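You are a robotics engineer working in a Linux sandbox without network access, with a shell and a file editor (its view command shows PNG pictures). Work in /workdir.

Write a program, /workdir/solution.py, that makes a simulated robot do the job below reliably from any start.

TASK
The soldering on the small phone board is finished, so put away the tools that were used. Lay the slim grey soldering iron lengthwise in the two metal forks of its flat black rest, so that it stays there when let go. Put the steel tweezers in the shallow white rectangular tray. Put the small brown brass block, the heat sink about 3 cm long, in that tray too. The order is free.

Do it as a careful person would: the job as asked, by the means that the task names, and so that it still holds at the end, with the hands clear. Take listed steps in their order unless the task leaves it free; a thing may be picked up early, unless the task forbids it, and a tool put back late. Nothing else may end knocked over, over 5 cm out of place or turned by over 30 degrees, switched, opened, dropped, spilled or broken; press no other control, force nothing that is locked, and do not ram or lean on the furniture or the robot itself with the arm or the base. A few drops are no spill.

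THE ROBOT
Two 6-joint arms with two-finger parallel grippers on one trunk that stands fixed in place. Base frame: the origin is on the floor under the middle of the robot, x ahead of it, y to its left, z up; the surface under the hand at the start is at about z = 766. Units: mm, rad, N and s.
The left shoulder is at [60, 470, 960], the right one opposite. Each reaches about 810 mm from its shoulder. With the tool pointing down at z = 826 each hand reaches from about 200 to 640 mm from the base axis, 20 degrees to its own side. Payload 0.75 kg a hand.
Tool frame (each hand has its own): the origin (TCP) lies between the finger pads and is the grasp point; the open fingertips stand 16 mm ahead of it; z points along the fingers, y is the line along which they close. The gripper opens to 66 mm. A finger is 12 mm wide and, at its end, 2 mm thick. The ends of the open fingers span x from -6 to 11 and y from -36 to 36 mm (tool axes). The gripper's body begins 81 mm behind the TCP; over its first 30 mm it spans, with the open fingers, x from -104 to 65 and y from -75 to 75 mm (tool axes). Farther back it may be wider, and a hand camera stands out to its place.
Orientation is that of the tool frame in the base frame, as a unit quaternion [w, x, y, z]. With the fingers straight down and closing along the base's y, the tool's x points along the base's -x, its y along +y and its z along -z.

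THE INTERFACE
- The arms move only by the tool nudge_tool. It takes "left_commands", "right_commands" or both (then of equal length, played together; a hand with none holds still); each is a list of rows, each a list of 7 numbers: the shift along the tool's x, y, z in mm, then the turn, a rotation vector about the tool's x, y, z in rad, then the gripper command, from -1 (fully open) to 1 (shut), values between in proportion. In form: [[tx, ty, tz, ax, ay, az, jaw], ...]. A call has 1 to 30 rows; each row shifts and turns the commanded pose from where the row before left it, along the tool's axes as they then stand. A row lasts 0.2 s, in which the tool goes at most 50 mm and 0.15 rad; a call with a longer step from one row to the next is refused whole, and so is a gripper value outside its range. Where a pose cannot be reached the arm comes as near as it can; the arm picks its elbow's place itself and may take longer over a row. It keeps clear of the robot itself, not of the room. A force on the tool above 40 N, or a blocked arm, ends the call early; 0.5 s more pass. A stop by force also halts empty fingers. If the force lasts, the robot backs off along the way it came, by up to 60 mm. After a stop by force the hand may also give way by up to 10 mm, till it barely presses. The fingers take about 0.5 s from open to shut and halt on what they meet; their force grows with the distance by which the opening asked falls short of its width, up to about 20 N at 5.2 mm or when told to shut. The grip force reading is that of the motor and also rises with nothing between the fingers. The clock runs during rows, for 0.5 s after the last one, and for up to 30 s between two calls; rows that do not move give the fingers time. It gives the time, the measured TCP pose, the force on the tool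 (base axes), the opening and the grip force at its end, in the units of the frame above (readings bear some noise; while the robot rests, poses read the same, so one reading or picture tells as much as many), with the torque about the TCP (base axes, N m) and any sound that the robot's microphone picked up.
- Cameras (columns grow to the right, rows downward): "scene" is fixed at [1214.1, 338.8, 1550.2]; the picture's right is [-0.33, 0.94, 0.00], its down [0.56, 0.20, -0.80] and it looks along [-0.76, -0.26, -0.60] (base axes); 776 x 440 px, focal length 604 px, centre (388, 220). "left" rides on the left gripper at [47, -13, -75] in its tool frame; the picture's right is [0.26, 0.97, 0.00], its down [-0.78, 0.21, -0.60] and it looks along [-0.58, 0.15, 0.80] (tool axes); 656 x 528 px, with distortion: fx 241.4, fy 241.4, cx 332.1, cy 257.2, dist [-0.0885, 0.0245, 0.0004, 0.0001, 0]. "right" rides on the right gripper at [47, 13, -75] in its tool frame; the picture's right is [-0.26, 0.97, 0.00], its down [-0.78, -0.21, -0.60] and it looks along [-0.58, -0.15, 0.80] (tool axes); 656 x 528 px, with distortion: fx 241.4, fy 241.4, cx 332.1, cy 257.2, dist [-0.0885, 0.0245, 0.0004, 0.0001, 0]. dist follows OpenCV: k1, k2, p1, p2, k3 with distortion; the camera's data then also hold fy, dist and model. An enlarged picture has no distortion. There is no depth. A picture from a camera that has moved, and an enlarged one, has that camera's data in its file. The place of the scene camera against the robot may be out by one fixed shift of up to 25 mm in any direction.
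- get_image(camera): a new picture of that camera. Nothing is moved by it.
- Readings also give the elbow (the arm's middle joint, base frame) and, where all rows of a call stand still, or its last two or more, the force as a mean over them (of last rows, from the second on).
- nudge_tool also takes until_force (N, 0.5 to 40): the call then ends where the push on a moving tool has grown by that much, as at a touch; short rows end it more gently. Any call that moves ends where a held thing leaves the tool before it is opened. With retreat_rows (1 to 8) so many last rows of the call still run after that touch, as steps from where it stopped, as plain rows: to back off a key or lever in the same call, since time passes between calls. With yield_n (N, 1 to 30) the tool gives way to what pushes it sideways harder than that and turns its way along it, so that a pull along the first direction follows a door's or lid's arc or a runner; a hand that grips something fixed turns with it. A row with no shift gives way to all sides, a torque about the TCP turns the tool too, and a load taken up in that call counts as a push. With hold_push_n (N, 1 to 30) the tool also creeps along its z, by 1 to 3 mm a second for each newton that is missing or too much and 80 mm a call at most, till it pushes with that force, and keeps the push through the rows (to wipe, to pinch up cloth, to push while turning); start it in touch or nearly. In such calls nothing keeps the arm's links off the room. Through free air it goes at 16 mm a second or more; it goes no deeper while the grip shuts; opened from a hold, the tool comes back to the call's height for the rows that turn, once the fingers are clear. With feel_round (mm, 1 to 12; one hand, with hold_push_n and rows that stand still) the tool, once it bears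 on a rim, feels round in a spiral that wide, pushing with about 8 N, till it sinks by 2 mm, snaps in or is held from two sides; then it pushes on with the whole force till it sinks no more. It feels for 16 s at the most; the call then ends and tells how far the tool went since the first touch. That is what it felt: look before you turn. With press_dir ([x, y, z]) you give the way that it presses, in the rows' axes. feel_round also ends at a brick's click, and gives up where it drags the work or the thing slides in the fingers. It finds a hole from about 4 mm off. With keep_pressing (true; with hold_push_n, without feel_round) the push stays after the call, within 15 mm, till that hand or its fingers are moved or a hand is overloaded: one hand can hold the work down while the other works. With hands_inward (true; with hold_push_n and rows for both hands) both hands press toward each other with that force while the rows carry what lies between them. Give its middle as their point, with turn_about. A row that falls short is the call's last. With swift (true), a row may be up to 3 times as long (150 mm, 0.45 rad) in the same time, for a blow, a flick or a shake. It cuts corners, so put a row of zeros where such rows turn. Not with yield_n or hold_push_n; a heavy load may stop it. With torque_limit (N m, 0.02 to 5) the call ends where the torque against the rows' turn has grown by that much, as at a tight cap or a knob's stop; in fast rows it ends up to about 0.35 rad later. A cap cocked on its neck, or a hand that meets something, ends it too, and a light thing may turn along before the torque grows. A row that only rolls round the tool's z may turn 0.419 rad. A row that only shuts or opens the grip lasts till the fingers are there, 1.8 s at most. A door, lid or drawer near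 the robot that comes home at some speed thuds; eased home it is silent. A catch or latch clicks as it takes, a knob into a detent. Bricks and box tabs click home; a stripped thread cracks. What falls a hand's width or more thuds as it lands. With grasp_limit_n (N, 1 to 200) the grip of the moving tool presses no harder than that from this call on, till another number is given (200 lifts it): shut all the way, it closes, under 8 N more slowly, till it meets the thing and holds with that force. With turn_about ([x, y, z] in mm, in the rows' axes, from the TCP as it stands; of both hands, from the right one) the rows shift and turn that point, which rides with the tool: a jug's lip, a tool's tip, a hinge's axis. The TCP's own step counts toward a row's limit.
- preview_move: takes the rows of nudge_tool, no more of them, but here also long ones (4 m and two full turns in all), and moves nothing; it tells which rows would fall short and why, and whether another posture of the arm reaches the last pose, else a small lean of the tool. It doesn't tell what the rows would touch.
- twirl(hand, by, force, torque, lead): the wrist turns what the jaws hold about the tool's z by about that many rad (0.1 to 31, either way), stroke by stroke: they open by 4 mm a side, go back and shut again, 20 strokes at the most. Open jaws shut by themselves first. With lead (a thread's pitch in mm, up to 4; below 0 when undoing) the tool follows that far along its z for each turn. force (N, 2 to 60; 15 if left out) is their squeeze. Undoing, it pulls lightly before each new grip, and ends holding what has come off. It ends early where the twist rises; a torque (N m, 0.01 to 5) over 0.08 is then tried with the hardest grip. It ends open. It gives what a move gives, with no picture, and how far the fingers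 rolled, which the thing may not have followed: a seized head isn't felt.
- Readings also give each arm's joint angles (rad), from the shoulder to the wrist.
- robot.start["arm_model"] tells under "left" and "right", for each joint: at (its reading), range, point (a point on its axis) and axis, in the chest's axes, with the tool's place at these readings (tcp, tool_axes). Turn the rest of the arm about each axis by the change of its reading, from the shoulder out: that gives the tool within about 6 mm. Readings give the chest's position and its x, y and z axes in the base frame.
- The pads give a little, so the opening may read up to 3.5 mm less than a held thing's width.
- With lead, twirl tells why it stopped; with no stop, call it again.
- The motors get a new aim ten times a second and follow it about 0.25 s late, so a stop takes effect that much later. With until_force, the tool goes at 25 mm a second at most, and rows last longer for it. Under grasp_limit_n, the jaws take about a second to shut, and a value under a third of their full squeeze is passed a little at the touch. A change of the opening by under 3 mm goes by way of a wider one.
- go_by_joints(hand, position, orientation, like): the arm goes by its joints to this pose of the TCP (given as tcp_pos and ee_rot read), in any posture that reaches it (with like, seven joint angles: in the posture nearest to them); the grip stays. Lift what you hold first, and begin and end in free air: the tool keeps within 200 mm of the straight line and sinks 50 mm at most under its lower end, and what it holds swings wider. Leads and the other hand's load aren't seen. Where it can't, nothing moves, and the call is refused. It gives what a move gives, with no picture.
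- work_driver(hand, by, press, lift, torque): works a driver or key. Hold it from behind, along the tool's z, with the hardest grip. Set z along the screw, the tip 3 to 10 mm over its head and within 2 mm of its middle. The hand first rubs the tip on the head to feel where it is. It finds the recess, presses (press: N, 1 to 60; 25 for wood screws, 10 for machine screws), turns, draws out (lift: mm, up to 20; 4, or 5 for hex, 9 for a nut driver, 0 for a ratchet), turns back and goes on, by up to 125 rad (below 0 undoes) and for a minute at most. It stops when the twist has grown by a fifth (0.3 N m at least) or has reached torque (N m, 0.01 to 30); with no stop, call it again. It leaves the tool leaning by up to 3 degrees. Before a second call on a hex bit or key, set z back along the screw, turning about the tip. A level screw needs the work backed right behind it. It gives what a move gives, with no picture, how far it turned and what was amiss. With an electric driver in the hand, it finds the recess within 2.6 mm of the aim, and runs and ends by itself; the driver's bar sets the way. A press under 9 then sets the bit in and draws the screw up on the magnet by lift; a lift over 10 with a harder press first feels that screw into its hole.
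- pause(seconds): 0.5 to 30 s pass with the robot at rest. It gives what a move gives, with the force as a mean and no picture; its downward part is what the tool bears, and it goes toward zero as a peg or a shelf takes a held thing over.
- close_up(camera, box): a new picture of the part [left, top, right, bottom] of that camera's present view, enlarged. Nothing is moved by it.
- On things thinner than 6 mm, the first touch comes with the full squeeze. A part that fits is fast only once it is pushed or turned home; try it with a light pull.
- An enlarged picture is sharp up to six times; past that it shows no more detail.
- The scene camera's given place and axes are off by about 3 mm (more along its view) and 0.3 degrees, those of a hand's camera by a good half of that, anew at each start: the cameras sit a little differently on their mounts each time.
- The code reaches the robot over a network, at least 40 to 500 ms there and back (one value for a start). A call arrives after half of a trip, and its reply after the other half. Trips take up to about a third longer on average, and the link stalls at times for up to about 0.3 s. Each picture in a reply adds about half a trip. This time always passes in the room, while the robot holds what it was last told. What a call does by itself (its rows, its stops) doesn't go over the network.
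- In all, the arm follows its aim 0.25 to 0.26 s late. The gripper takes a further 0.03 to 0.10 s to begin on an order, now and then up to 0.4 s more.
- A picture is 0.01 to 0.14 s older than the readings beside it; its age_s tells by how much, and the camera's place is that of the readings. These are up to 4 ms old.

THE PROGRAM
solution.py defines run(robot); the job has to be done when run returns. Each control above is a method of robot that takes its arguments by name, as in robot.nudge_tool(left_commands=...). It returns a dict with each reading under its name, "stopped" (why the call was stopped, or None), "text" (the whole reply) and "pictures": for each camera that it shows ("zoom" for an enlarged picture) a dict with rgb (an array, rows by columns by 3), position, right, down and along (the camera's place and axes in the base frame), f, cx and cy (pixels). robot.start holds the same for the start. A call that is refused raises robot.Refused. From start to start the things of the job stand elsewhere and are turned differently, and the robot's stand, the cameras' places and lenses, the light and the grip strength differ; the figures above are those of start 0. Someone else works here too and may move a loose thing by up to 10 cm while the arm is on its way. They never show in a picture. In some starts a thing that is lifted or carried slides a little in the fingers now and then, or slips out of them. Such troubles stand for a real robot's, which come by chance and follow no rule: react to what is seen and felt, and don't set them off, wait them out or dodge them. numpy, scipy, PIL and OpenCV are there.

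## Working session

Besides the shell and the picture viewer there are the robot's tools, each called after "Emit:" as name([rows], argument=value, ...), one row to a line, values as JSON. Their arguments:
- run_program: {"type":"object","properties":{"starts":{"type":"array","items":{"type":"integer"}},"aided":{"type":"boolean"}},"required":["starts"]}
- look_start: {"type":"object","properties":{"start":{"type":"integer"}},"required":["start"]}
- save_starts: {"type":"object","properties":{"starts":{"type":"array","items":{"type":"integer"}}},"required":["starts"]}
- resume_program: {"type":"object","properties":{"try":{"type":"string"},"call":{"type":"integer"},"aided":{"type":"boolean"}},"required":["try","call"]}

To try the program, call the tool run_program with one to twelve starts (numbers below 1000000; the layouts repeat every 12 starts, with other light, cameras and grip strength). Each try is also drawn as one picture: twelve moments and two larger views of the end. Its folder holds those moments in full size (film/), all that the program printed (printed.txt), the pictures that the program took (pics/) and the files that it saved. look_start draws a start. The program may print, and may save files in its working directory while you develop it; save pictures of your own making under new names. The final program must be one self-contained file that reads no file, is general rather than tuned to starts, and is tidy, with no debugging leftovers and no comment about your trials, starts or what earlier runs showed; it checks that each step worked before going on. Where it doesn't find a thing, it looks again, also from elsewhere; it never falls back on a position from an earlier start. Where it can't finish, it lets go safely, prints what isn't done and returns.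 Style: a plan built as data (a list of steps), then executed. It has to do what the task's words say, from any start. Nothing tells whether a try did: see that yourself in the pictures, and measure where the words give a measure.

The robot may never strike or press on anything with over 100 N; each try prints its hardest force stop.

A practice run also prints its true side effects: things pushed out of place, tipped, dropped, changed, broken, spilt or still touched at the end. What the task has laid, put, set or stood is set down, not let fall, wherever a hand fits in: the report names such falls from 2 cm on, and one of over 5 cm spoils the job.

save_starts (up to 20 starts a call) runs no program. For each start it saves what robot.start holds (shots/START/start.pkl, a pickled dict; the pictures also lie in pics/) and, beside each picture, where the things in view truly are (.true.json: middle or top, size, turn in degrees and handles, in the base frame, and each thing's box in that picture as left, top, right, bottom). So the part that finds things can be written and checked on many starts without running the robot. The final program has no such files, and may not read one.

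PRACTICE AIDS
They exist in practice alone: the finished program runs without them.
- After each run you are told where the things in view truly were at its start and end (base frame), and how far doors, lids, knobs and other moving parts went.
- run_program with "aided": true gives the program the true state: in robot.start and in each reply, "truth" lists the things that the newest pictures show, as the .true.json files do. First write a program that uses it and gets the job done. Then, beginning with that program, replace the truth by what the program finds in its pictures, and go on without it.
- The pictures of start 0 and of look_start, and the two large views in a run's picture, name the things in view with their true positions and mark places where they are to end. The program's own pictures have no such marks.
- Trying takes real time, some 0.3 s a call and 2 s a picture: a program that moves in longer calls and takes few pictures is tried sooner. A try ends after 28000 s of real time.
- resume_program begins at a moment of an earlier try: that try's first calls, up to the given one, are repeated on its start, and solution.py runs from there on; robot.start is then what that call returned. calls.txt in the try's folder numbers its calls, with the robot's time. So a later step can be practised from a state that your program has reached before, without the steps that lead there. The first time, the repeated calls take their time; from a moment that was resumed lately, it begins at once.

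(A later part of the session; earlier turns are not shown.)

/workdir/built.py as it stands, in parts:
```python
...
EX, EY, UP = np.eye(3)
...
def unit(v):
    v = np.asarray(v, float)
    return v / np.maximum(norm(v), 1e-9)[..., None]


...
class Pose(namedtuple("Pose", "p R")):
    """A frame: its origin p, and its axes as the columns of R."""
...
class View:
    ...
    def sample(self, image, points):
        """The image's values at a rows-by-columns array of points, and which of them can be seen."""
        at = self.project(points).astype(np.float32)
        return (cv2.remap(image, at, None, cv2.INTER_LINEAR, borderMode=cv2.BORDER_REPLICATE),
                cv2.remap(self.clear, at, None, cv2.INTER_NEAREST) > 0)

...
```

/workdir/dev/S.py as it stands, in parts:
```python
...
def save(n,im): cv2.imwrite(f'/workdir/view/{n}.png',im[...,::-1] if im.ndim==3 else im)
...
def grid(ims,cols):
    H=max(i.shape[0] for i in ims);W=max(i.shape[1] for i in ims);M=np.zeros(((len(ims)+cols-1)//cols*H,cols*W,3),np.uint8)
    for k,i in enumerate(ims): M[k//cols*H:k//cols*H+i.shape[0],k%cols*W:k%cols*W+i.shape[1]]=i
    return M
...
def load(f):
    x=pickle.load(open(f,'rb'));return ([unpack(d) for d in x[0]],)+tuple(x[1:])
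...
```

```bash
cd /workdir && cat dev/devtail.py dev/build.py dev/ed.py dev/S.py dev/t33.py dev/t27.py; ls runs/012_start43 runs/012_start38 | head -120; df -h . | tail -1; du -sh runs
```

```text
# ======== development only
import pickle, time, traceback
np.set_printoptions(suppress=True, precision=2, linewidth=200)
_D = dict(f=None, ims=[], n=0, clock=0, calls=0, truth={}, t0=time.time())
def LOG(*a, quiet=0):
    if _D['f'] is None: _D['f'] = open('log.txt', 'w')
    def c(x):
        if isinstance(x, Pose): return f"{x.p}@{bearing(x.R[:,0])/DEG:.1f},{x.R[2,:2]/DEG}"
        if isinstance(x, (list, tuple)): return '(' + ' '.join(map(c, x)) + ')'
        if isinstance(x, (float, np.floating)): return f"{x:.3f}".rstrip('0')
        return str(x)
    print(f"{_D['calls']} {_D['clock']:.0f}s", *map(c, a), file=_D['f'], flush=True)
def POSE(arm, t):
    r = arm.reading(t)
    return f"{t.p} yaw {bearing(t.R[:,1])/DEG-90:.0f} z {t.R[:,2]} span {norm(arm.wrist(r)-arm.shoulder):.0f} q {arm.joints(r)[0]}"
def _pack(v):
    return dict(rgb=cv2.imencode('.png', v.rgb)[1], clear=cv2.imencode('.png', v.clear)[1], pose=tuple(v.pose), focal=v.focal, centre=v.centre, dist=v.dist, white=v.white)
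def SAVE(name, x):
    _D['n'] += 1
    pickle.dump(([_pack(v) for v in x[0]],) + tuple(x[1:]), open(f"{name}{_D['calls']:03d}.pkl", 'wb'))
def SHOW(text, views, shape, pose):
    row = []
    if not text.startswith('find'): SAVE(text.replace(' ', '_')[:14] + '_', (views, text, tuple(pose)))
    for view in views[:2]:
        u = view.project(pose(shape(pose.inverse()(view.pose.p))[0]))
        lo = np.maximum(u.min(0) - 40, 0); hi = np.minimum(u.max(0) + 40, view.rgb.shape[1::-1])
        if (hi - lo).min() < 20: lo, hi = np.zeros(2), np.array(view.rgb.shape[1::-1], float)
        k = ((400, 260) / (hi - lo)).min(); lo = (lo + hi) / 2 - np.array((200, 130)) / k
        im = cv2.warpAffine((255 * (view.rgb / 255.) ** .75).astype(np.uint8), np.array([[k, 0, -k * lo[0]], [0, k, -k * lo[1]]]), (400, 260))
        for a in ((u - lo) * k)[::2]: cv2.circle(im, tuple((a.clip(-1e4, 1e4) * 4).round().astype(int).tolist()), 3, (255, 0, 0), -1, cv2.LINE_AA, 2)
        row.append(im)
    while len(row) < 2: row.append(np.zeros((260, 400, 3), np.uint8))
    im = np.hstack(row); cv2.putText(im, f"{_D['calls']} {text}", (4, 14), 0, .5, (255, 255, 0), 1)
    cv2.imwrite(f"show{len(_D['ims']):03d}_{_D['calls']}.jpg", im[..., ::-1]); _D['ims'].append(0)
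def _slim(r):
    r = dict(r); r['pictures'] = {c: {**p, 'rgb': cv2.imencode('.png', np.ascontiguousarray(p['rgb'], np.uint8))[1]} for c, p in (r.get('pictures') or {}).items()}
    return r
class _Spy:
    def __init__(s, r): s.r = r; s.start = r.start; s.Refused = r.Refused
    def __getattr__(s, n):
        def f(**k):
            r = getattr(s.r, n)(**k); _D['calls'] += 1; _D['clock'] = r.get('clock', _D['clock'])
            if _D['calls'] < 32: _D.setdefault('rec', [('start', {}, _slim(s.start))]).append((n, k, _slim(r)))
            for h in ('left', 'right'):
                if h + '_commands' in k and norm(np.array(r[h + '_ft_force'])) > 32: LOG('    force', r[h + '_ft_force'])
            for t in r.get('truth') or []:
                if t['name'] in ('soldering iron', 'iron rest', 'steel tweezers', 'parts tray', 'brass heat sink'):
                    key = t['name'], 'top' in t; v = [*t.get('centre', t.get('top')), t.get('yaw')]
                    if _D['truth'].get(key) != v: LOG('    TRUTH', t['name'], v); _D['truth'][key] = v
            return r
        return f
_run = run
def run(robot):
    try: _run(_Spy(robot))
    except Exception: LOG(traceback.format_exc()); raise
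    finally: pickle.dump(_D['rec'], open('rec.pkl', 'wb')); LOG('END real', time.time() - _D['t0'], 'cpu', time.process_time())
import glob,sys
s=''.join(open(f).read() for f in sorted(glob.glob('/workdir/src/*.py')))
if sys.argv[1:]==['final']: s=''.join(l for l in s.splitlines(True) if not l.rstrip().endswith('#DEV'))
else: s+=open('/workdir/dev/devtail.py').read()
compile(s,'solution.py','exec');open('/workdir/solution.py','w').write(s);print(len(s.splitlines()),'lines')
def sub(f,a,b):
    f='/workdir/src/'+[x for x in __import__('os').listdir('/workdir/src') if x.startswith(f)][0] if f[0].isdigit() else f
    s=open(f).read(); assert s.count(a)==1,(f,a,s.count(a)); open(f,'w').write(s.replace(a,b))
def between(f,a,b,new):
    f='/workdir/src/'+[x for x in __import__('os').listdir('/workdir/src') if x.startswith(f)][0] if f[0].isdigit() else f
    s=open(f).read(); assert s.count(a)==1,(f,a,s.count(a)); i=s.index(a); j=s.index(b,i+1); open(f,'w').write(s[:i]+new+s[j:])
import glob,pickle,json,time,sys,os
exec(compile(''.join(open(f).read() for f in sorted(glob.glob('/workdir/src/*.py'))),'/workdir/built.py','exec'))
open('/workdir/built.py','w').write(''.join(open(f).read() for f in sorted(glob.glob('/workdir/src/*.py'))))
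np.set_printoptions(suppress=True,precision=2,linewidth=190)
def save(n,im): cv2.imwrite(f'/workdir/view/{n}.png',im[...,::-1] if im.ndim==3 else im)
def qm(q):
    from scipy.spatial.transform import Rotation as Rot
    return Rot.from_quat([q[1],q[2],q[3],q[0]]).as_matrix()
def grid(ims,cols):
    H=max(i.shape[0] for i in ims);W=max(i.shape[1] for i in ims);M=np.zeros(((len(ims)+cols-1)//cols*H,cols*W,3),np.uint8)
    for k,i in enumerate(ims): M[k//cols*H:k//cols*H+i.shape[0],k%cols*W:k%cols*W+i.shape[1]]=i
    return M
def truth(s):
    seen={}
    for c in ['scene','left','right']:
        for t in json.load(open(f'/workdir/shots/{s}/pics/000_{c}.true.json'))['things']:
            seen.setdefault((t['name'],'top' in t),t)
    return seen
def overlay(view,items,size=520,pad=8,gamma=.7):
    U=[view.project(p(s*sh(p.inverse()(view.pose.p)/s)[0])) for sh,p,s in items]
    lo=np.vstack(U).min(0)-pad;hi=np.vstack(U).max(0)+pad
    lo=np.maximum(lo,0);hi=np.minimum(hi,view.rgb.shape[1::-1])
    if (hi-lo).min()<5: return np.zeros((5,5,3),np.uint8)
    k=size/(hi-lo).max();M=np.array([[k,0,-k*lo[0]],[0,k,-k*lo[1]]])
    im=cv2.warpAffine((255*(view.rgb/255.)**gamma).astype(np.uint8),M,tuple(((hi-lo)*k).astype(int)),flags=cv2.INTER_CUBIC)
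    for u,c in zip(U,((255,0,0),(0,255,0),(255,0,255),(255,255,0))):
        for a in (u-lo)*k: cv2.circle(im,tuple((a.clip(-1e4,1e4)*4).round().astype(int).tolist()),3,c,-1,cv2.LINE_AA,2)
    return im
def LOG(*a,quiet=0):
    def c(x):
        if isinstance(x, Pose): return f"{x.p}@{bearing(x.R[:,0])/DEG:.1f},{x.R[2,:2]/DEG}"
        if isinstance(x, (list, tuple)): return '(' + ' '.join(map(c, x)) + ')'
        if isinstance(x, (float, np.floating)): return f"{x:.3f}".rstrip('0')
        return str(x)
    print(*map(c,a))
def unpack(d):
    v=View.__new__(View);v.__dict__.update(d);v.rgb=cv2.imdecode(d['rgb'],-1);v.clear=cv2.imdecode(d['clear'],-1);v.pose=Pose(*d['pose']);return v
def load(f):
    x=pickle.load(open(f,'rb'));return ([unpack(d) for d in x[0]],)+tuple(x[1:])
def SHOW(*a): pass
def SAVE(*a): pass
def POSE(arm, t):
    r = arm.reading(t)
    return f"{t.p} yaw {bearing(t.R[:,1])/DEG-90:.0f} z {t.R[:,2]} span {norm(arm.wrist(r)-arm.shoulder):.0f} q {arm.joints(r)[0]}"
class Replay:
    class Refused(Exception): pass
    def __init__(s,d):
        s.rec=pickle.load(open(d+'/rec.pkl','rb'))
        for _,_,r in s.rec:
            for p in r['pictures'].values(): p['rgb']=cv2.imdecode(p['rgb'],-1)
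        s.start=s.rec[0][2]; s.i=1; s.truth={}
        for _,_,r in s.rec:
            for t in r.get('truth') or []: s.truth.setdefault((t['name'],'top' in t),t)
    def nudge_tool(s,**k):
        if s.i<len(s.rec) and s.rec[s.i][0]=='nudge_tool' and list(k)[0] in s.rec[s.i][1]: s.i+=1
        return s.rec[s.i-1][2]
    def pic(s,n):
        while s.rec[s.i][0]!=n: s.i+=1
        s.i+=1; return s.rec[s.i-1][2]
    def get_image(s,**k): return s.pic('get_image')
    def close_up(s,**k): return s.pic('close_up')
NAMES={'soldering iron':'soldering iron','iron rest':'iron rest','tweezers':'steel tweezers','tray':'parts tray','heat sink':'brass heat sink'}
from S import *
ims=[]
for f in sys.argv[1:]:
    views,text,pose=load(f); pose=Pose(*pose)
    sh=shut_tweezers_shape if 'inspect' in text else tweezers_shape
    for v in views[:2]:
        im=overlay(v,[(lambda e:[a[::3] for a in sh(e)],pose,1)],700,30)
        if im.shape[0]>im.shape[1]: im=np.rot90(im)
        ims.append(im[:420])
save('a',grid(ims,2))
import S
from S import *
def tops_of(views,n): return [TopView(views[:n])]+[TopView(views[i:i+2]) for i in range(n,len(views),2)]
L=S.LOG
for f in sys.argv[1:]:
    x=load(f); views,n=x[:2]; tops=tops_of(views,n); P={}
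    print(f)
    for kind in (REST,IRON,TRAY,TWEEZERS,BLOCK):
        S.LOG=L if kind in (IRON,TWEEZERS,BLOCK) else (lambda *a,**k:None)
        t=time.time()
        p=detect(kind,tops,views,[(k,q) for k,q in P.items() if k.boxes])
        if p: P[kind]=p
        else: print('MISSING',kind.name)
        if p and len(x)>2:
            e=p-Pose(*x[2][kind.name])
            if norm(e[:3])>2 or abs(e[5])>.1: print('DIFF',kind.name,e)
runs/012_start38:
calls.txt
confirm_heat_s_126.pkl
confirm_heat_s_145.pkl
confirm_heat_s_163.pkl
confirm_heat_s_200.pkl
confirm_heat_s_219.pkl
confirm_heat_s_237.pkl
confirm_heat_s_255.pkl
confirm_heat_s_274.pkl
confirm_heat_s_292.pkl
confirm_heat_s_336.pkl
confirm_heat_s_355.pkl
confirm_heat_s_376.pkl
confirm_heat_s_395.pkl
confirm_heat_s_414.pkl
confirm_heat_s_432.pkl
confirm_heat_s_450.pkl
confirm_heat_s_469.pkl
confirm_heat_s_487.pkl
confirm_heat_s_505.pkl
confirm_heat_s_524.pkl
confirm_heat_s_542.pkl
confirm_heat_s_560.pkl
confirm_heat_s_579.pkl
confirm_heat_s_597.pkl
confirm_heat_s_615.pkl
confirm_heat_s_634.pkl
confirm_heat_s_652.pkl
confirm_heat_s_670.pkl
confirm_iron_r_048.pkl
confirm_iron_r_051.pkl
confirm_iron_r_056.pkl
confirm_iron_r_061.pkl
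confirm_iron_r_126.pkl
confirm_iron_r_145.pkl
confirm_iron_r_163.pkl
confirm_iron_r_200.pkl
confirm_iron_r_219.pkl
confirm_iron_r_237.pkl
confirm_iron_r_255.pkl
confirm_iron_r_274.pkl
confirm_iron_r_292.pkl
confirm_iron_r_336.pkl
confirm_iron_r_355.pkl
confirm_iron_r_376.pkl
confirm_iron_r_395.pkl
confirm_iron_r_414.pkl
confirm_iron_r_432.pkl
confirm_iron_r_450.pkl
confirm_iron_r_469.pkl
confirm_iron_r_487.pkl
confirm_iron_r_505.pkl
confirm_iron_r_524.pkl
confirm_iron_r_542.pkl
confirm_iron_r_560.pkl
confirm_iron_r_579.pkl
confirm_iron_r_597.pkl
confirm_iron_r_615.pkl
confirm_iron_r_634.pkl
confirm_iron_r_652.pkl
confirm_iron_r_670.pkl
confirm_solder_026.pkl
confirm_solder_032.pkl
confirm_solder_035.pkl
confirm_solder_061.pkl
confirm_solder_126.pkl
confirm_solder_145.pkl
confirm_solder_163.pkl
confirm_solder_200.pkl
confirm_solder_219.pkl
confirm_solder_237.pkl
confirm_solder_255.pkl
confirm_solder_274.pkl
confirm_solder_292.pkl
confirm_solder_336.pkl
confirm_solder_355.pkl
confirm_solder_376.pkl
confirm_solder_395.pkl
confirm_solder_414.pkl
confirm_solder_432.pkl
confirm_solder_450.pkl
confirm_solder_469.pkl
confirm_solder_487.pkl
confirm_solder_505.pkl
confirm_solder_524.pkl
confirm_solder_542.pkl
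confirm_solder_560.pkl
confirm_solder_579.pkl
confirm_solder_597.pkl
confirm_solder_615.pkl
confirm_solder_634.pkl
confirm_solder_652.pkl
confirm_solder_670.pkl
confirm_tray_0_092.pkl
confirm_tray_0_098.pkl
confirm_tray_0_103.pkl
confirm_tray_0_126.pkl
confirm_tray_0_145.pkl
confirm_tray_0_163.pkl
confirm_tray_0_200.pkl
confirm_tray_0_219.pkl
confirm_tray_0_237.pkl
confirm_tray_0_255.pkl
confirm_tray_0_274.pkl
confirm_tray_0_292.pkl
confirm_tray_0_336.pkl
confirm_tweeze_070.pkl
confirm_tweeze_076.pkl
confirm_tweeze_081.pkl
confirm_tweeze_126.pkl
confirm_tweeze_168.pkl
confirm_tweeze_171.pkl
confirm_tweeze_177.pkl
confirm_tweeze_297.pkl
confirm_tweeze_302.pkl
confirm_tweeze_308.pkl
confirm_tweeze_336.pkl
film
film.png
/dev/vda        252G  7.6G   74G  10% /
4.0G	runs
```

```bash
cd /workdir && grep -v "stroke\|locate\|survey \|rough" runs/012_start43/log.txt | cut -c1-260 | sed -n 1,120p
```

```text
0 0s STEP look_round soldering iron
1 2s     TRUTH soldering iron (363. -36. 776. -26.)
1 2s     TRUTH iron rest (446. -51. 803. 150.)
1 2s     TRUTH steel tweezers (411. 149. 775. 173.)
1 2s     TRUTH parts tray (460. 220. 770. -92.)
1 2s     TRUTH brass heat sink (539. 139. 774. -108.)
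1 2s     TRUTH parts tray (460. 220. 774. -90.)
2 5s     TRUTH iron rest (458. -57. 800. -119.)
23 32s mount left [-1.27 -0.34  1.72] 0.889
23 32s mount right [-0.68  2.16  1.47] 0.864
23 32s scale 4 [98.91 98.52 96.88 96.41]
23 32s detect tray 0.711 [446.99 237.65 766.94]@-89.9,[ 2.68 -0.25]
23 32s detect iron rest 0.677 [446.72 -40.74 785.72]@-29.8,[4.92 3.78]
23 32s scale (1.008 0.998)
23 32s STEP find soldering iron
23 32s detect iron rest 0.661 [446.94 -40.34 785.34]@-29.9,[4.78 3.73]
23 32s detect soldering iron 0.758 [350.31 -17.56 775.91]@65.0,[3.73 0.02]
23 32s STEP find tweezers
23 32s detect tray 0.735 [447.39 237.5  767.65]@-90.1,[2.07 0.3 ]
23 32s detect tweezers 0.736 [393.59 165.71 774.13]@-97.6,[-0.45  0.81]
23 32s STEP find heat sink
23 32s detect heat sink 0.691 [527.74 155.28 774.6 ]@-96.5,[-0.36  3.31]
23 32s STEP choose_grasp soldering iron
23 32s grasp right ((-47 0 0) [0. 1. 0.] 13.2 5. 1.175) 2.045 [331.98 -56.79 783.86] yaw 65 z [ 0. -0. -1.] span 494 q [ 0.94  0.91  1.23 -0.03  1.04 -0.27]
23 32s STEP approach soldering iron
29 72s confirm soldering iron 0.79 [-0.01  0.11 -0.05 -0.03  0.01  0.11] [350.3  -17.45 775.87]
33 76s confirm soldering iron 0.74 [-0.01 -0.06 -0.02 -0.06  0.03  0.02] [350.29 -17.51 775.84]
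39 84s confirm soldering iron 0.77 [ 0.01  0.1  -0.07  0.04 -0.01 -0.06] [350.3  -17.41 775.77]
41 88s STEP take soldering iron
41 88s at grasp [ 0.05 -0.29 -0.44 -0.   -0.    0.  ]
42 91s     TRUTH soldering iron (364. -36. 776. -26.)
42 91s closed 11.8
43 93s     TRUTH soldering iron (362. -39. 782. -26.)
44 95s     TRUTH soldering iron (364. -35. 788. -26.)
46 95s     TRUTH soldering iron (364. -36. 788. -26.)
46 95s inspect soldering iron (0.84 0.84 0.84 0.84 0.84 0.45 0.54) [-0.24 -0.04  0.38  0.    0.15 -0.21] [350.61 -16.96 787.35] opening 11.8
46 95s STEP carry soldering iron
46 95s berth 0.884 [-29.    0.   23.1] 0. [380.41  -6.11 812.69] yaw -29 z [ 0.12  0.17 -0.98] span 527 q [ 0.92  0.97  1.03 -0.02  0.99  1.34]
47 99s     TRUTH soldering iron (363. -36. 840. -26.)
48 106s     TRUTH soldering iron (418. -34. 841. -82.)
49 111s     TRUTH soldering iron (433. -42. 840. -120.)
49 111s STEP set_down soldering iron
51 111s inspect soldering iron (0.7 0.72 0.71 0.59 0.71 0.62 0.72) [-0.11  0.09 -0.3   0.   -0.65 -0.37] [420.82 -25.16 840.34] opening 11.8
51 111s confirm iron rest 0.69 [-0.47  0.39  0.24 -0.22 -0.05  0.07] [446.47 -39.95 785.58]
52 114s     TRUTH soldering iron (432. -41. 826. -120.)
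53 116s     TRUTH soldering iron (431. -42. 825. -120.)
55 116s inspect soldering iron (0.74 0.74 0.73 0.63 0.74 0.64 0.74) [-0.05  0.04 -0.06  0.   -0.1  -0.05] [418.92 -25.66 825.38] opening 11.8
55 116s confirm iron rest 0.71 [ 0.14 -0.13  0.24 -0.14 -0.16 -0.05] [446.61 -40.08 785.82]
56 120s     TRUTH soldering iron (431. -42. 811. -120.)
57 122s     TRUTH soldering iron (430. -44. 811. -120.)
58 123s     TRUTH soldering iron (431. -43. 809. -120.)
60 123s inspect soldering iron (0.73 0.74 0.73 0.64 0.73 0.62 0.73) [ 0.08  0.03 -0.08 -0.    0.13  0.05] [418.7  -26.06 809.37] opening 11.8
60 123s confirm iron rest 0.71 [-0.    0.02 -0.07  0.02 -0.03 -0.04] [446.6  -40.06 785.75]
61 126s     TRUTH soldering iron (432. -43. 806. -120.)
61 126s at berth [ 0.35 -0.42  0.22 -0.    0.    0.  ]
61 126s STEP let_go soldering iron
62 130s     TRUTH soldering iron (432. -38. 805. -119.)
62 130s     TRUTH iron rest (447. -49. 803. 150.)
62 130s     TRUTH iron rest (458. -56. 800. -120.)
62 130s opened 20.8 21.2
63 133s STEP check soldering iron
65 133s confirm iron rest 0.58 [-0.08  0.46 -0.03 -1.76  0.48 -0.22] [446.52 -39.6  785.72]
65 133s confirm soldering iron 0.73 [ 0.36  4.81 -0.34 -0.83 -0.6   4.7 ] [419.75 -21.5  805.99]
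65 133s check True [-30.09   3.05  23.24]@4.8,[0.31 9.64]
65 133s STEP choose_grasp tweezers
65 133s grasp left ((0 0 0) [0. 1. 0.] 11. 2. 0.) 8.52 [393.11 162.14 788.13] yaw -98 z [-0.  0. -1.] span 475 q [-0.74  0.85  1.34 -0.07  0.94  0.94]
65 133s STEP approach tweezers
75 158s confirm tweezers 0.75 [-0.07  0.33 -0.17  0.26 -0.08 -0.08] [393.53 166.04 773.96]
81 165s confirm tweezers 0.71 [-0.15  0.02 -0.19  0.02  0.04  0.19] [393.38 166.06 773.77]
87 173s confirm tweezers 0.75 [ 0.13  0.11  0.09  0.01 -0.01 -0.21] [393.5  166.17 773.86]
90 179s STEP take tweezers
90 179s at grasp [ 0.48 -0.11 -0.43 -0.   -0.    0.  ]
91 187s     TRUTH steel tweezers (409. 148. 776. 167.)
91 187s closed 1.6
92 190s     TRUTH steel tweezers (409. 147. 786. 167.)
94 190s inspect tweezers (0.63 0.65 0.57 0.7 0.65 0.65 0.62) [ 9.07  0.14  0.11 -0.02  0.54  0.49] [395.96 173.91 785.73] opening 1.6
94 190s STEP carry tweezers
94 190s berth 8.008 [-2.35  4.25  7.  ] -29.937 [445.42 229.73 788.82] yaw -119 z [-0.01 -0.04 -1.  ] span 470 q [-0.53  0.83  1.37 -0.13  0.91  1.55]
95 194s     TRUTH steel tweezers (408. 148. 798. 167.)
96 198s     TRUTH steel tweezers (462. 212. 801. 146.)
96 198s STEP set_down tweezers
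98 198s inspect tweezers (0.59 0.57 0.6 0.56 0.59 0.49 0.58) [-0.32  0.03  0.57 -0.   -0.09  0.32] [452.51 237.4  800.29] opening 1.6
98 198s confirm tray 0.74 [-0.02  0.19  0.25  0.31  0.48  0.  ] [447.37 237.7  767.9 ]
99 202s     TRUTH steel tweezers (463. 214. 791. 146.)
100 203s     TRUTH steel tweezers (461. 214. 789. 146.)
102 203s inspect tweezers (0.6 0.6 0.63 0.56 0.62 0.49 0.6) [-0.07 -0.02 -0.25 -0.    0.04  0.14] [451.73 239.88 788.86] opening 1.6
102 203s confirm tray 0.76 [ 0.17 -0.14  0.41  0.17  0.02 -0.09] [447.54 237.56 768.32]
103 207s     TRUTH steel tweezers (461. 214. 779. 146.)
105 207s     TRUTH steel tweezers (461. 214. 780. 146.)
105 207s inspect tweezers (0.61 0.62 0.58 0.55 0.55 0.59 0.5) [-0.09 -0.01  0.12 -0.   -0.02 -0.04] [451.85 239.23 778.88] opening 1.6
105 207s confirm tray 0.75 [-0.06 -0.11  0.09 -0.01  0.04  0.11] [447.48 237.45 768.4 ]
106 210s     TRUTH steel tweezers (462. 214. 778. 146.)
108 213s at berth [ 0.51 -0.32  1.93 -0.   -0.   -0.  ]
108 213s STEP let_go tweezers
109 216s     TRUTH steel tweezers (464. 212. 779. 150.)
109 216s opened 18.9 19.
110 219s STEP check tweezers
112 219s confirm tray 0.79 [ 0.06  0.02 -0.11 -0.16  0.02 -0.13] [447.54 237.47 768.3 ]
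112 219s confirm tweezers 0.58 [-3.92 -6.71  1.31 -0.33 -0.86 -2.9 ] [448.35 232.96 778.56]
112 219s check True [ 4.83  0.78 10.12]@-32.8,[-0.19  0.95]
112 219s STEP choose_grasp heat sink
112 219s grasp left ((0 0 0) [0. 1. 0.] 17.5 2. 0.) 7.893 [528.5  161.95 788.38] yaw 84 z [-0.03 -0.26 -0.97] span 555 q [-0.49  1.13  0.82 -0.34  1.08 -1.87]
112 219s STEP approach heat sink
120 241s confirm heat sink 0.65 [ 0.18  0.21  0.    0.03  0.06 -0.22] [527.92 155.49 774.6 ]
126 249s confirm heat sink 0.66 [ 0.07  0.04 -0.13  0.01  0.   -1.04] [527.99 155.54 774.48]
132 257s confirm heat sink 0.65 [-0.18  0.14 -0.13 -0.05  0.07  0.99] [527.81 155.68 774.35]
135 264s STEP take heat sink
135 264s at grasp [-1.21  0.42 -0.23  0.    0.    0.  ]
136 266s     TRUTH brass heat sink (538. 139. 774. -107.)
136 266s closed 16.4
137 269s     TRUTH brass heat sink (539. 139. 787. -107.)
139 269s inspect heat sink (0.66 0.67 0.68 0.24 0.67 0.69 0.68) [-0.04 -0.01 -0.17 -0.    0.01 -1.3 ] [527.   155.53 788.  ] opening 16.4
139 269s STEP carry heat sink
139 269s berth 4.142 [-28.98 -10.44   6.5 ] -128.089 [442.26 262.1  787.41] yaw -39 z [-0.18  0.18 -0.97] span 498 q [-0.52  0.93  1.21 -0.01  1.22  0.1 ]
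140 273s     TRUTH brass heat sink (538. 139. 807. -107.)
141 279s     TRUTH brass heat sink (495. 189. 805. -159.)
142 286s     TRUTH brass heat sink (452. 247. 807. 133.)
143 288s     TRUTH brass heat sink (450. 249. 808. 130.)
143 288s STEP set_down heat sink
145 288s inspect heat sink (0.63 0.65 0.29 0.53 0.65 0.65 0.64) [-0.16  0.03  0.09 -0.   -0.38 -1.58] [436.88 267.21 807.63] opening 16.4
```

```bash
cd /workdir && for d in runs/009_* runs/012_*; do echo $d; grep -A7 "STEP take tweezers" $d/log.txt | grep -v "stroke\|locate" | cut -c1-200 | head -6;  grep "inspect tweezers" $d/log.txt | cut -c1-170 | head -4; grep -B1 -A0 "check " $d/log.txt | grep -A1 "confirm tweezers" | head -2 | cut -c1-150; done
```

```text
runs/009_start3
82 163s STEP take tweezers
82 163s at grasp [ 0.07  0.22 -1.49  0.   -0.    0.  ]
83 166s     TRUTH steel tweezers (407. 99. 775. 167.)
83 166s closed 1.2
84 169s     TRUTH steel tweezers (404. 102. 780. 167.)
85 171s     TRUTH steel tweezers (407. 99. 788. 167.)
87 171s inspect tweezers (0.68 0.68 0.58 0.62 0.67 0.37 0.69) [-0.19  0.03  0.06  0.01 -0.02  0.58] [388.29  90.19 787.53] opening 1.2
91 179s inspect tweezers (0.63 0.63 0.63 0.59 0.63 0.63 0.63) [-0.25 -0.01  0.48  0.   -1.48  0.18] [445.25 161.96 797.17] opening 1.2
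95 184s inspect tweezers (0.64 0.64 0.64 0.59 0.64 0.59 0.64) [ 0.01 -0.02  0.02  0.    0.28  0.  ] [446.19 163.2  788.35] opening 1.2
100 190s inspect tweezers (0.71 0.71 0.71 0.67 0.71 0.66 0.71) [-0.02 -0.04 -0.05  0.   -0.15 -0.04] [445.6  163.43 777.44] opening 1.2
107 204s confirm tweezers 0.67 [ 0.9  -0.81  0.65  0.23 -1.01  1.81] [447.11 161.65 775.92]
107 204s check True [ 0.61 -4.37  7.71]@151.9,[-0.43  0.85]
runs/009_start31
130 312s STEP take tweezers
130 312s at grasp [-0.43 -0.1  -0.57  0.   -0.   -0.  ]
131 316s     TRUTH steel tweezers (408. 149. 775. 167.)
131 316s closed 1.3
132 318s     TRUTH steel tweezers (407. 149. 783. 167.)
133 321s     TRUTH steel tweezers (407. 149. 787. 167.)
135 321s inspect tweezers (0.65 0.69 0.69 0.69 0.69 0.49 0.51) [0.17 0.06 1.77 0.01 0.96 1.41] [398.54 155.41 786.1 ] opening 1.3
139 332s inspect tweezers (0.46 0.58 0.43 0.57 0.6 0.52 0.58) [ 1.47  0.71  4.2   0.04 -1.35 -0.29] [450.58 228.18 795.6 ] opening 1.3
145 342s inspect tweezers (0.55 0.58 0.58 0.53 0.58 0.53 0.57) [-0.18  0.03  0.06  0.   -0.14 -0.03] [448.46 229.13 788.04] opening 1.3
150 350s inspect tweezers (0.52 0.52 0.38 0.47 0.53 0.49 0.53) [0.01 0.03 0.01 0.   0.31 0.05] [447.66 229.26 777.64] opening 1.3
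157 364s confirm tweezers 0.69 [ 0.11 -2.45 -2.09  0.69 -0.1   0.97] [449.98 226.27 773.28]
157 364s check True [-0.47 -3.03  5.25]@31.2,[0.01 0.22]
runs/009_start32
82 179s STEP take tweezers
82 179s at grasp [ 0.3   0.71 -0.6   0.    0.    0.  ]
83 183s     TRUTH steel tweezers (457. 149. 774. 167.)
83 183s closed 1.2
84 185s     TRUTH steel tweezers (455. 152. 779. 167.)
85 188s     TRUTH steel tweezers (457. 149. 787. 167.)
87 188s inspect tweezers (0.66 0.68 0.61 0.63 0.68 0.68 0.68) [0.35 0.09 0.18 0.01 2.11 0.14] [448.74 158.48 785.45] opening 1.2
91 197s inspect tweezers (0.61 0.62 0.63 0.52 0.62 0.45 0.63) [-0.27 -0.01 -0.23  0.   -0.13  0.42] [508.36 229.27 801.66] opening 1.2
95 203s inspect tweezers (0.62 0.63 0.51 0.58 0.62 0.48 0.63) [ 0.03 -0.01 -0.02 -0.    0.18  0.07] [508.73 230.84 789.46] opening 1.2
100 210s inspect tweezers (0.67 0.68 0.67 0.57 0.67 0.67 0.67) [ 0.04 -0.04  0.06 -0.    0.52  0.08] [507.87 231.18 779.07] opening 1.2
106 224s confirm tweezers 0.65 [ 0.91 -0.66  1.77  0.17 -0.52  3.32] [508.04 230.4  776.71]
106 224s check True [-2.13  4.58  8.81]@-26.0,[-0.95  0.4 ]
runs/009_start33
84 171s STEP take tweezers
84 171s at grasp [-1.96  1.82 -1.17  0.01  0.01  0.  ]
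85 174s     TRUTH steel tweezers (406. 149. 775. 167.)
85 174s closed 1.1
86 177s     TRUTH steel tweezers (404. 150. 781. 167.)
87 179s     TRUTH steel tweezers (406. 149. 789. 168.)
89 179s inspect tweezers (0.71 0.72 0.57 0.71 0.7 0.7 0.71) [0.52 0.07 0.47 0.01 0.59 0.42] [396.18 153.13 788.16] opening 1.1
93 187s inspect tweezers (0.63 0.64 0.64 0.58 0.64 0.64 0.53) [-0.22  0.    0.08  0.01 -0.12  0.31] [455.58 225.24 800.75] opening 1.1
98 194s inspect tweezers (0.65 0.66 0.66 0.57 0.45 0.44 0.66) [-0.19 -0.04 -0.37  0.   -0.12  0.03] [457.07 226.53 789.82] opening 1.1
101 197s inspect tweezers (0.66 0.67 0.57 0.65 0.66 0.52 0.66) [ 0.22 -0.02  0.17  0.    0.47  0.02] [457.14 226.05 780.05] opening 1.1
108 210s confirm tweezers 0.71 [ 0.49  0.1  -0.03  0.18 -1.29  3.04] [456.07 226.28 774.87]
108 210s check True [ 2.5  -4.19  6.8 ]@153.9,[-0.31  1.09]
runs/009_start34
77 156s STEP take tweezers
77 156s at grasp [ 0.02  0.03  0.49 -0.   -0.    0.  ]
78 159s     TRUTH steel tweezers (408. 99. 775. 168.)
78 159s closed 1.3
79 161s     TRUTH steel tweezers (405. 101. 780. 168.)
80 163s     TRUTH steel tweezers (408. 99. 787. 168.)
82 163s inspect tweezers (0.68 0.7 0.6 0.7 0.71 0.7 0.7) [1.1  0.02 0.19 0.01 1.55 0.22] [395.97 113.57 786.61] opening 1.3
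86 172s inspect tweezers (0.62 0.62 0.63 0.6 0.62 0.62 0.62) [ 0.66 -0.   -0.17  0.   -0.31  0.14] [452.47 188.49 798.5 ] opening 1.3
91 178s inspect tweezers (0.61 0.61 0.61 0.59 0.56 0.55 0.61) [0.17 0.01 0.25 0.   0.03 0.06] [453.49 187.5  787.39] opening 1.3
95 183s inspect tweezers (0.67 0.68 0.54 0.66 0.67 0.68 0.68) [-0.21 -0.06 -0.3   0.   -0.09  0.05] [452.76 187.34 778.57] opening 1.3
102 196s confirm tweezers 0.61 [ 0.07  0.61  0.58  0.92 -1.35  0.8 ] [453.92 187.18 775.99]
102 196s check True [-1.79  4.34  9.1 ]@-28.4,[-1.3   0.93]
runs/009_start36
74 159s STEP take tweezers
74 159s at grasp [ 0.19 -0.23 -0.67 -0.    0.   -0.  ]
75 162s     TRUTH steel tweezers (408. 149. 775. 167.)
75 162s closed 1.2
76 165s     TRUTH steel tweezers (405. 151. 783. 167.)
77 167s     TRUTH steel tweezers (407. 148. 787. 167.)
79 167s inspect tweezers (0.63 0.64 0.65 0.64 0.64 0.41 0.65) [-0.17  0.07  0.4   0.01  0.21  0.53] [391.99 151.19 786.44] opening 1.2
83 176s inspect tweezers (0.59 0.59 0.59 0.57 0.59 0.58 0.46) [-0.15  0.06  0.46  0.   -0.09  0.22] [447.92 224.23 798.83] opening 1.2
87 180s inspect tweezers (0.58 0.56 0.58 0.56 0.58 0.57 0.47) [-0.04  0.02  0.13  0.    0.2   0.02] [450.98 225.08 788.5 ] opening 1.2
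91 186s inspect tweezers (0.62 0.61 0.52 0.56 0.48 0.46 0.45) [ 0.48 -0.01 -0.2  -0.    0.05  0.02] [449.58 226.18 776.84] opening 1.2
98 204s confirm tweezers 0.65 [-0.47 -0.44  0.61 -0.61 -0.47 -0.08] [449.69 225.94 775.02]
98 204s check True [ 2.88 -3.44  6.83]@150.0,[-0.04  0.45]
runs/012_start38
84 171s STEP take tweezers
84 171s at grasp [ 0.63  0.77 -1.51  0.   -0.   -0.  ]
85 180s     TRUTH steel tweezers (409. 148. 775. 168.)
85 180s closed 3.2
86 182s     TRUTH steel tweezers (410. 148. 786. 168.)
88 182s inspect tweezers (0.61 0.64 0.64 0.64 0.64 0.43 0.55) [ 0.59  0.22  2.03 -0.   -0.59  0.93] [412.49 161.48 783.4 ] opening 3.2
88 182s inspect tweezers (0.61 0.64 0.64 0.64 0.64 0.43 0.55) [ 0.59  0.22  2.03 -0.   -0.59  0.93] [412.49 161.48 783.4 ] opening 3.2
92 191s inspect tweezers (0.66 0.66 0.67 0.57 0.39 0.38 0.66) [-0.16 -0.12 -1.67 -0.01  1.35 -0.2 ] [467.41 233.15 801.58] opening 3.2
98 199s inspect tweezers (0.63 0.63 0.63 0.64 0.63 0.42 0.39) [ 0.18 -0.05 -0.52 -0.01 -0.09 -0.06] [469.32 233.96 790.15] opening 3.2
103 206s inspect tweezers (0.71 0.72 0.72 0.66 0.72 0.58 0.49) [-0.02 -0.04  0.11 -0.01  0.14  0.08] [468.15 234.09 779.46] opening 3.2
runs/012_start42
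84 182s STEP take tweezers
84 182s at grasp [-0.86  0.99 -1.51  0.    0.   -0.01]
85 185s     TRUTH steel tweezers (457. 150. 775. 167.)
85 185s closed 1.1
86 188s     TRUTH steel tweezers (454. 153. 778. 167.)
87 190s     TRUTH steel tweezers (459. 150. 787. 167.)
89 190s inspect tweezers (0.61 0.63 0.63 0.59 0.63 0.63 0.51) [ 0.16  0.08 -0.09  0.   -0.9   0.86] [431.43 135.45 787.1 ] opening 1.1
93 199s inspect tweezers (0.58 0.59 0.58 0.56 0.59 0.59 0.59) [ 0.41  0.02 -0.23 -0.    0.66  0.58] [485.91 208.18 797.53] opening 1.1
96 203s inspect tweezers (0.61 0.63 0.62 0.59 0.63 0.63 0.63) [ 0.05 -0.02 -0.09 -0.    0.4   0.12] [488.36 208.79 788.6 ] opening 1.1
100 208s inspect tweezers (0.74 0.74 0.67 0.68 0.74 0.74 0.74) [ 0.1  -0.03  0.18 -0.   -0.1  -0.03] [487.68 208.71 776.87] opening 1.1
107 223s confirm tweezers 0.65 [ 1.75 -0.47 -0.35  0.36 -0.41 -1.75] [489.23 208.26 775.12]
107 223s check True [-2.93  4.38  8.53]@-31.6,[-0.56  0.15]
runs/012_start43
90 179s STEP take tweezers
90 179s at grasp [ 0.48 -0.11 -0.43 -0.   -0.    0.  ]
91 187s     TRUTH steel tweezers (409. 148. 776. 167.)
91 187s closed 1.6
92 190s     TRUTH steel tweezers (409. 147. 786. 167.)
94 190s inspect tweezers (0.63 0.65 0.57 0.7 0.65 0.65 0.62) [ 9.07  0.14  0.11 -0.02  0.54  0.49] [395.96 173.91 785.73] opening 1.6
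94 190s inspect tweezers (0.63 0.65 0.57 0.7 0.65 0.65 0.62) [ 9.07  0.14  0.11 -0.02  0.54  0.49] [395.96 173.91 785.73] opening 1.6
98 198s inspect tweezers (0.59 0.57 0.6 0.56 0.59 0.49 0.58) [-0.32  0.03  0.57 -0.   -0.09  0.32] [452.51 237.4  800.29] opening 1.6
102 203s inspect tweezers (0.6 0.6 0.63 0.56 0.62 0.49 0.6) [-0.07 -0.02 -0.25 -0.    0.04  0.14] [451.73 239.88 788.86] opening 1.6
105 207s inspect tweezers (0.61 0.62 0.58 0.55 0.55 0.59 0.5) [-0.09 -0.01  0.12 -0.   -0.02 -0.04] [451.85 239.23 778.88] opening 1.6
112 219s confirm tweezers 0.58 [-3.92 -6.71  1.31 -0.33 -0.86 -2.9 ] [448.35 232.96 778.56]
112 219s check True [ 4.83  0.78 10.12]@-32.8,[-0.19  0.95]
runs/012_start49
81 200s STEP take tweezers
81 200s at grasp [ 0.12  0.26  0.21  0.    0.   -0.  ]
82 207s     TRUTH steel tweezers (408. 149. 775. 167.)
82 207s closed 1.4
83 210s     TRUTH steel tweezers (406. 152. 782. 167.)
84 213s     TRUTH steel tweezers (408. 149. 787. 167.)
86 213s inspect tweezers (0.66 0.68 0.58 0.68 0.68 0.67 0.64) [ 0.73  0.09 -0.38  0.01  0.39 -0.13] [400.38 159.51 787.28] opening 1.4
90 224s inspect tweezers (0.66 0.68 0.69 0.69 0.68 0.64 0.67) [-0.27  0.12 -0.39  0.01  0.44 -0.33] [450.79 231.93 800.57] opening 1.4
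94 230s inspect tweezers (0.67 0.68 0.69 0.65 0.69 0.64 0.6) [ 0.44  0.06 -0.24  0.    0.21  0.01] [449.04 232.7  789.12] opening 1.4
97 234s inspect tweezers (0.71 0.71 0.66 0.67 0.64 0.65 0.66) [-0.33  0.05 -0.05  0.    0.39 -0.08] [449.99 231.43 779.05] opening 1.4
103 251s confirm tweezers 0.75 [ 0.    0.22 -1.84  0.56  0.45 -0.49] [449.75 232.5  773.33]
103 251s check True [2.49 4.2  5.03]@-151.4,[-0.51 -0.  ]
runs/012_start52
85 175s STEP take tweezers
85 175s at grasp [-0.07 -0.36 -0.77 -0.    0.    0.  ]
86 183s     TRUTH steel tweezers (409. 148. 775. 168.)
86 183s closed 3.7
87 185s     TRUTH steel tweezers (408. 150. 784. 168.)
88 187s     TRUTH steel tweezers (410. 149. 789. 168.)
90 187s inspect tweezers (0.61 0.63 0.56 0.63 0.62 0.63 0.63) [-0.14  0.09  0.08 -0.   -0.94  0.7 ] [391.39 149.64 788.3 ] opening 3.7
94 196s inspect tweezers (0.69 0.71 0.71 0.62 0.71 0.7 0.71) [ 0.17  0.06  0.66 -0.   -0.08  0.38] [447.64 222.54 798.72] opening 3.7
97 199s inspect tweezers (0.65 0.66 0.66 0.58 0.65 0.66 0.66) [-0.02  0.03  1.1  -0.   -2.2   0.3 ] [448.29 222.33 788.93] opening 3.7
100 203s inspect tweezers (0.72 0.72 0.72 0.66 0.73 0.73 0.73) [ 0.35  0.02  0.58 -0.   -0.07  0.06] [448.57 223.37 778.66] opening 3.7
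106 213s confirm tweezers 0.63 [ 0.42 -1.1  -0.21  0.26 -0.43  0.92] [449.26 222.17 774.74]
106 213s check True [-1.54  4.95  6.04]@-28.9,[-0.22  0.27]
runs/012_start59
84 184s STEP take tweezers
84 184s at grasp [ 0.12 -0.14 -0.09 -0.    0.    0.  ]
85 191s     TRUTH steel tweezers (457. 199. 775. 167.)
85 191s closed 1.4
86 194s     TRUTH steel tweezers (456. 199. 782. 167.)
87 196s     TRUTH steel tweezers (457. 199. 787. 167.)
89 196s inspect tweezers (0.59 0.59 0.46 0.59 0.44 0.42 0.46) [ 2.76  0.1   0.28  0.   -0.8   0.3 ] [450.49 218.78 785.88] opening 1.4
93 205s inspect tweezers (0.69 0.69 0.69 0.65 0.69 0.69 0.38) [ 0.49 -0.03  0.26 -0.   -2.89 -0.05] [507.37 291.67 796.74] opening 1.4
96 210s inspect tweezers (0.63 0.64 0.63 0.61 0.63 0.41 0.51) [-0.16 -0.02  0.31 -0.    0.15  0.01] [509.62 292.8  788.78] opening 1.4
101 217s inspect tweezers (0.69 0.7 0.6 0.68 0.7 0.7 0.7) [-0.76 -0.13 -0.26 -0.    0.22  0.23] [508.35 291.94 779.82] opening 1.4
106 227s confirm tweezers 0.66 [ 0.61  0.24 -0.21 -0.77 -1.    0.16] [509.7  293.02 775.25]
106 227s check True [-2.48  4.57  7.45]@-30.0,[0.11 1.14]
runs/012_start68
105 242s STEP take tweezers
105 242s at grasp [ 0.46 -0.17  0.11 -0.    0.    0.  ]
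106 250s     TRUTH steel tweezers (457. 149. 775. 167.)
106 250s closed 1.4
107 253s     TRUTH steel tweezers (456. 149. 782. 167.)
108 255s     TRUTH steel tweezers (456. 149. 787. 167.)
110 255s inspect tweezers (0.62 0.63 0.51 0.63 0.63 0.48 0.41) [0.53 0.1  0.02 0.   0.11 0.16] [449.55 176.57 786.71] opening 1.4
114 264s inspect tweezers (0.68 0.68 0.68 0.62 0.68 0.34 0.44) [ 0.11  0.03 -0.07  0.    0.08  0.34] [509.34 247.65 799.08] opening 1.4
120 274s inspect tweezers (0.65 0.65 0.65 0.64 0.65 0.34 0.39) [ 0.12  0.02  0.53 -0.    0.02  0.1 ] [510.29 247.73 787.87] opening 1.4
124 279s inspect tweezers (0.7 0.7 0.7 0.72 0.7 0.42 0.48) [-0.37 -0.04  0.78 -0.    0.23  0.18] [507.8  248.02 777.78] opening 1.4
129 290s confirm tweezers 0.61 [ 0.6  -0.09 -0.05  0.08 -0.93 -0.36] [509.87 249.04 774.74]
129 290s check True [-2.88  4.66  6.74]@-30.1,[-0.52  0.97]
runs/012_start73
85 176s STEP take tweezers
85 176s at grasp [ 0.67 -0.08  0.08 -0.   -0.   -0.  ]
86 179s     TRUTH steel tweezers (409. 149. 775. 168.)
86 179s closed 1.1
87 182s     TRUTH steel tweezers (408. 150. 788. 168.)
89 182s inspect tweezers (0.66 0.71 0.71 0.72 0.72 0.72 0.65) [ 5.39  0.4   0.75  0.03  2.85 -0.54] [416.69 189.38 785.56] opening 1.1
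89 182s inspect tweezers (0.66 0.71 0.71 0.72 0.72 0.72 0.65) [ 5.39  0.4   0.75  0.03  2.85 -0.54] [416.69 189.38 785.56] opening 1.1
93 193s inspect tweezers (0.57 0.59 0.61 0.57 0.33 0.59 0.29) [-5.71 -0.02 -2.15 -0.   -3.4   0.1 ] [469.24 247.84 804.96] opening 1.1
98 200s inspect tweezers (0.59 0.58 0.59 0.53 0.59 0.37 0.59) [-0.25 -0.02 -0.56 -0.   -0.05  0.1 ] [464.42 254.03 788.71] opening 1.1
101 203s inspect tweezers (0.61 0.61 0.56 0.6 0.56 0.6 0.46) [-0.44  0.03  0.78  0.    0.41 -0.32] [465.77 254.09 778.59] opening 1.1
106 213s confirm tweezers 0.65 [-0.33  0.39 -0.49 -0.57  0.9  -2.33] [464.66 255.04 775.29]
106 213s check True [-1.98 -4.78  7.53]@27.9,[ 0.02 -1.32]
```

```bash
cd /workdir && cat > dev/t34.py <<'E'
from S import *
fs=[]
for d in sys.argv[1:]: fs+=sorted(glob.glob(d+'/inspect_tweeze_*.pkl'))[:4]
ims=[]
for f in fs:
    views,text,pose=load(f); pose=Pose(*pose)
    for v in views[:2]:
        x=np.arange(-80,80,.25); s=np.arange(-10,10,.25)
        P=pose(np.outer(x,EX)); ac=unit(np.cross(pose.R[:,0],P-v.pose.p))
        G=P[None]+ac[None]*s[:,None,None]
        im,seen=v.sample(v.rgb,G); im=(255*(im/255.)**.7).astype(np.uint8); im[~seen]//=2
        for e in (80,560): im[:12,e]=(255,0,0); im[-12:,e]=(255,0,0)
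        im=np.ascontiguousarray(im); cv2.putText(im,f.split('/')[-2][4:]+f[-8:-4],(240,12),0,.4,(255,255,0),1)
        ims.append(np.pad(im,((0,2),(0,4),(0,0))))
save('a',grid(ims,2))
E
python3 dev/t34.py runs/012_start43 runs/012_start73 runs/009_start31 runs/012_start59
```

```text
(no output)
```

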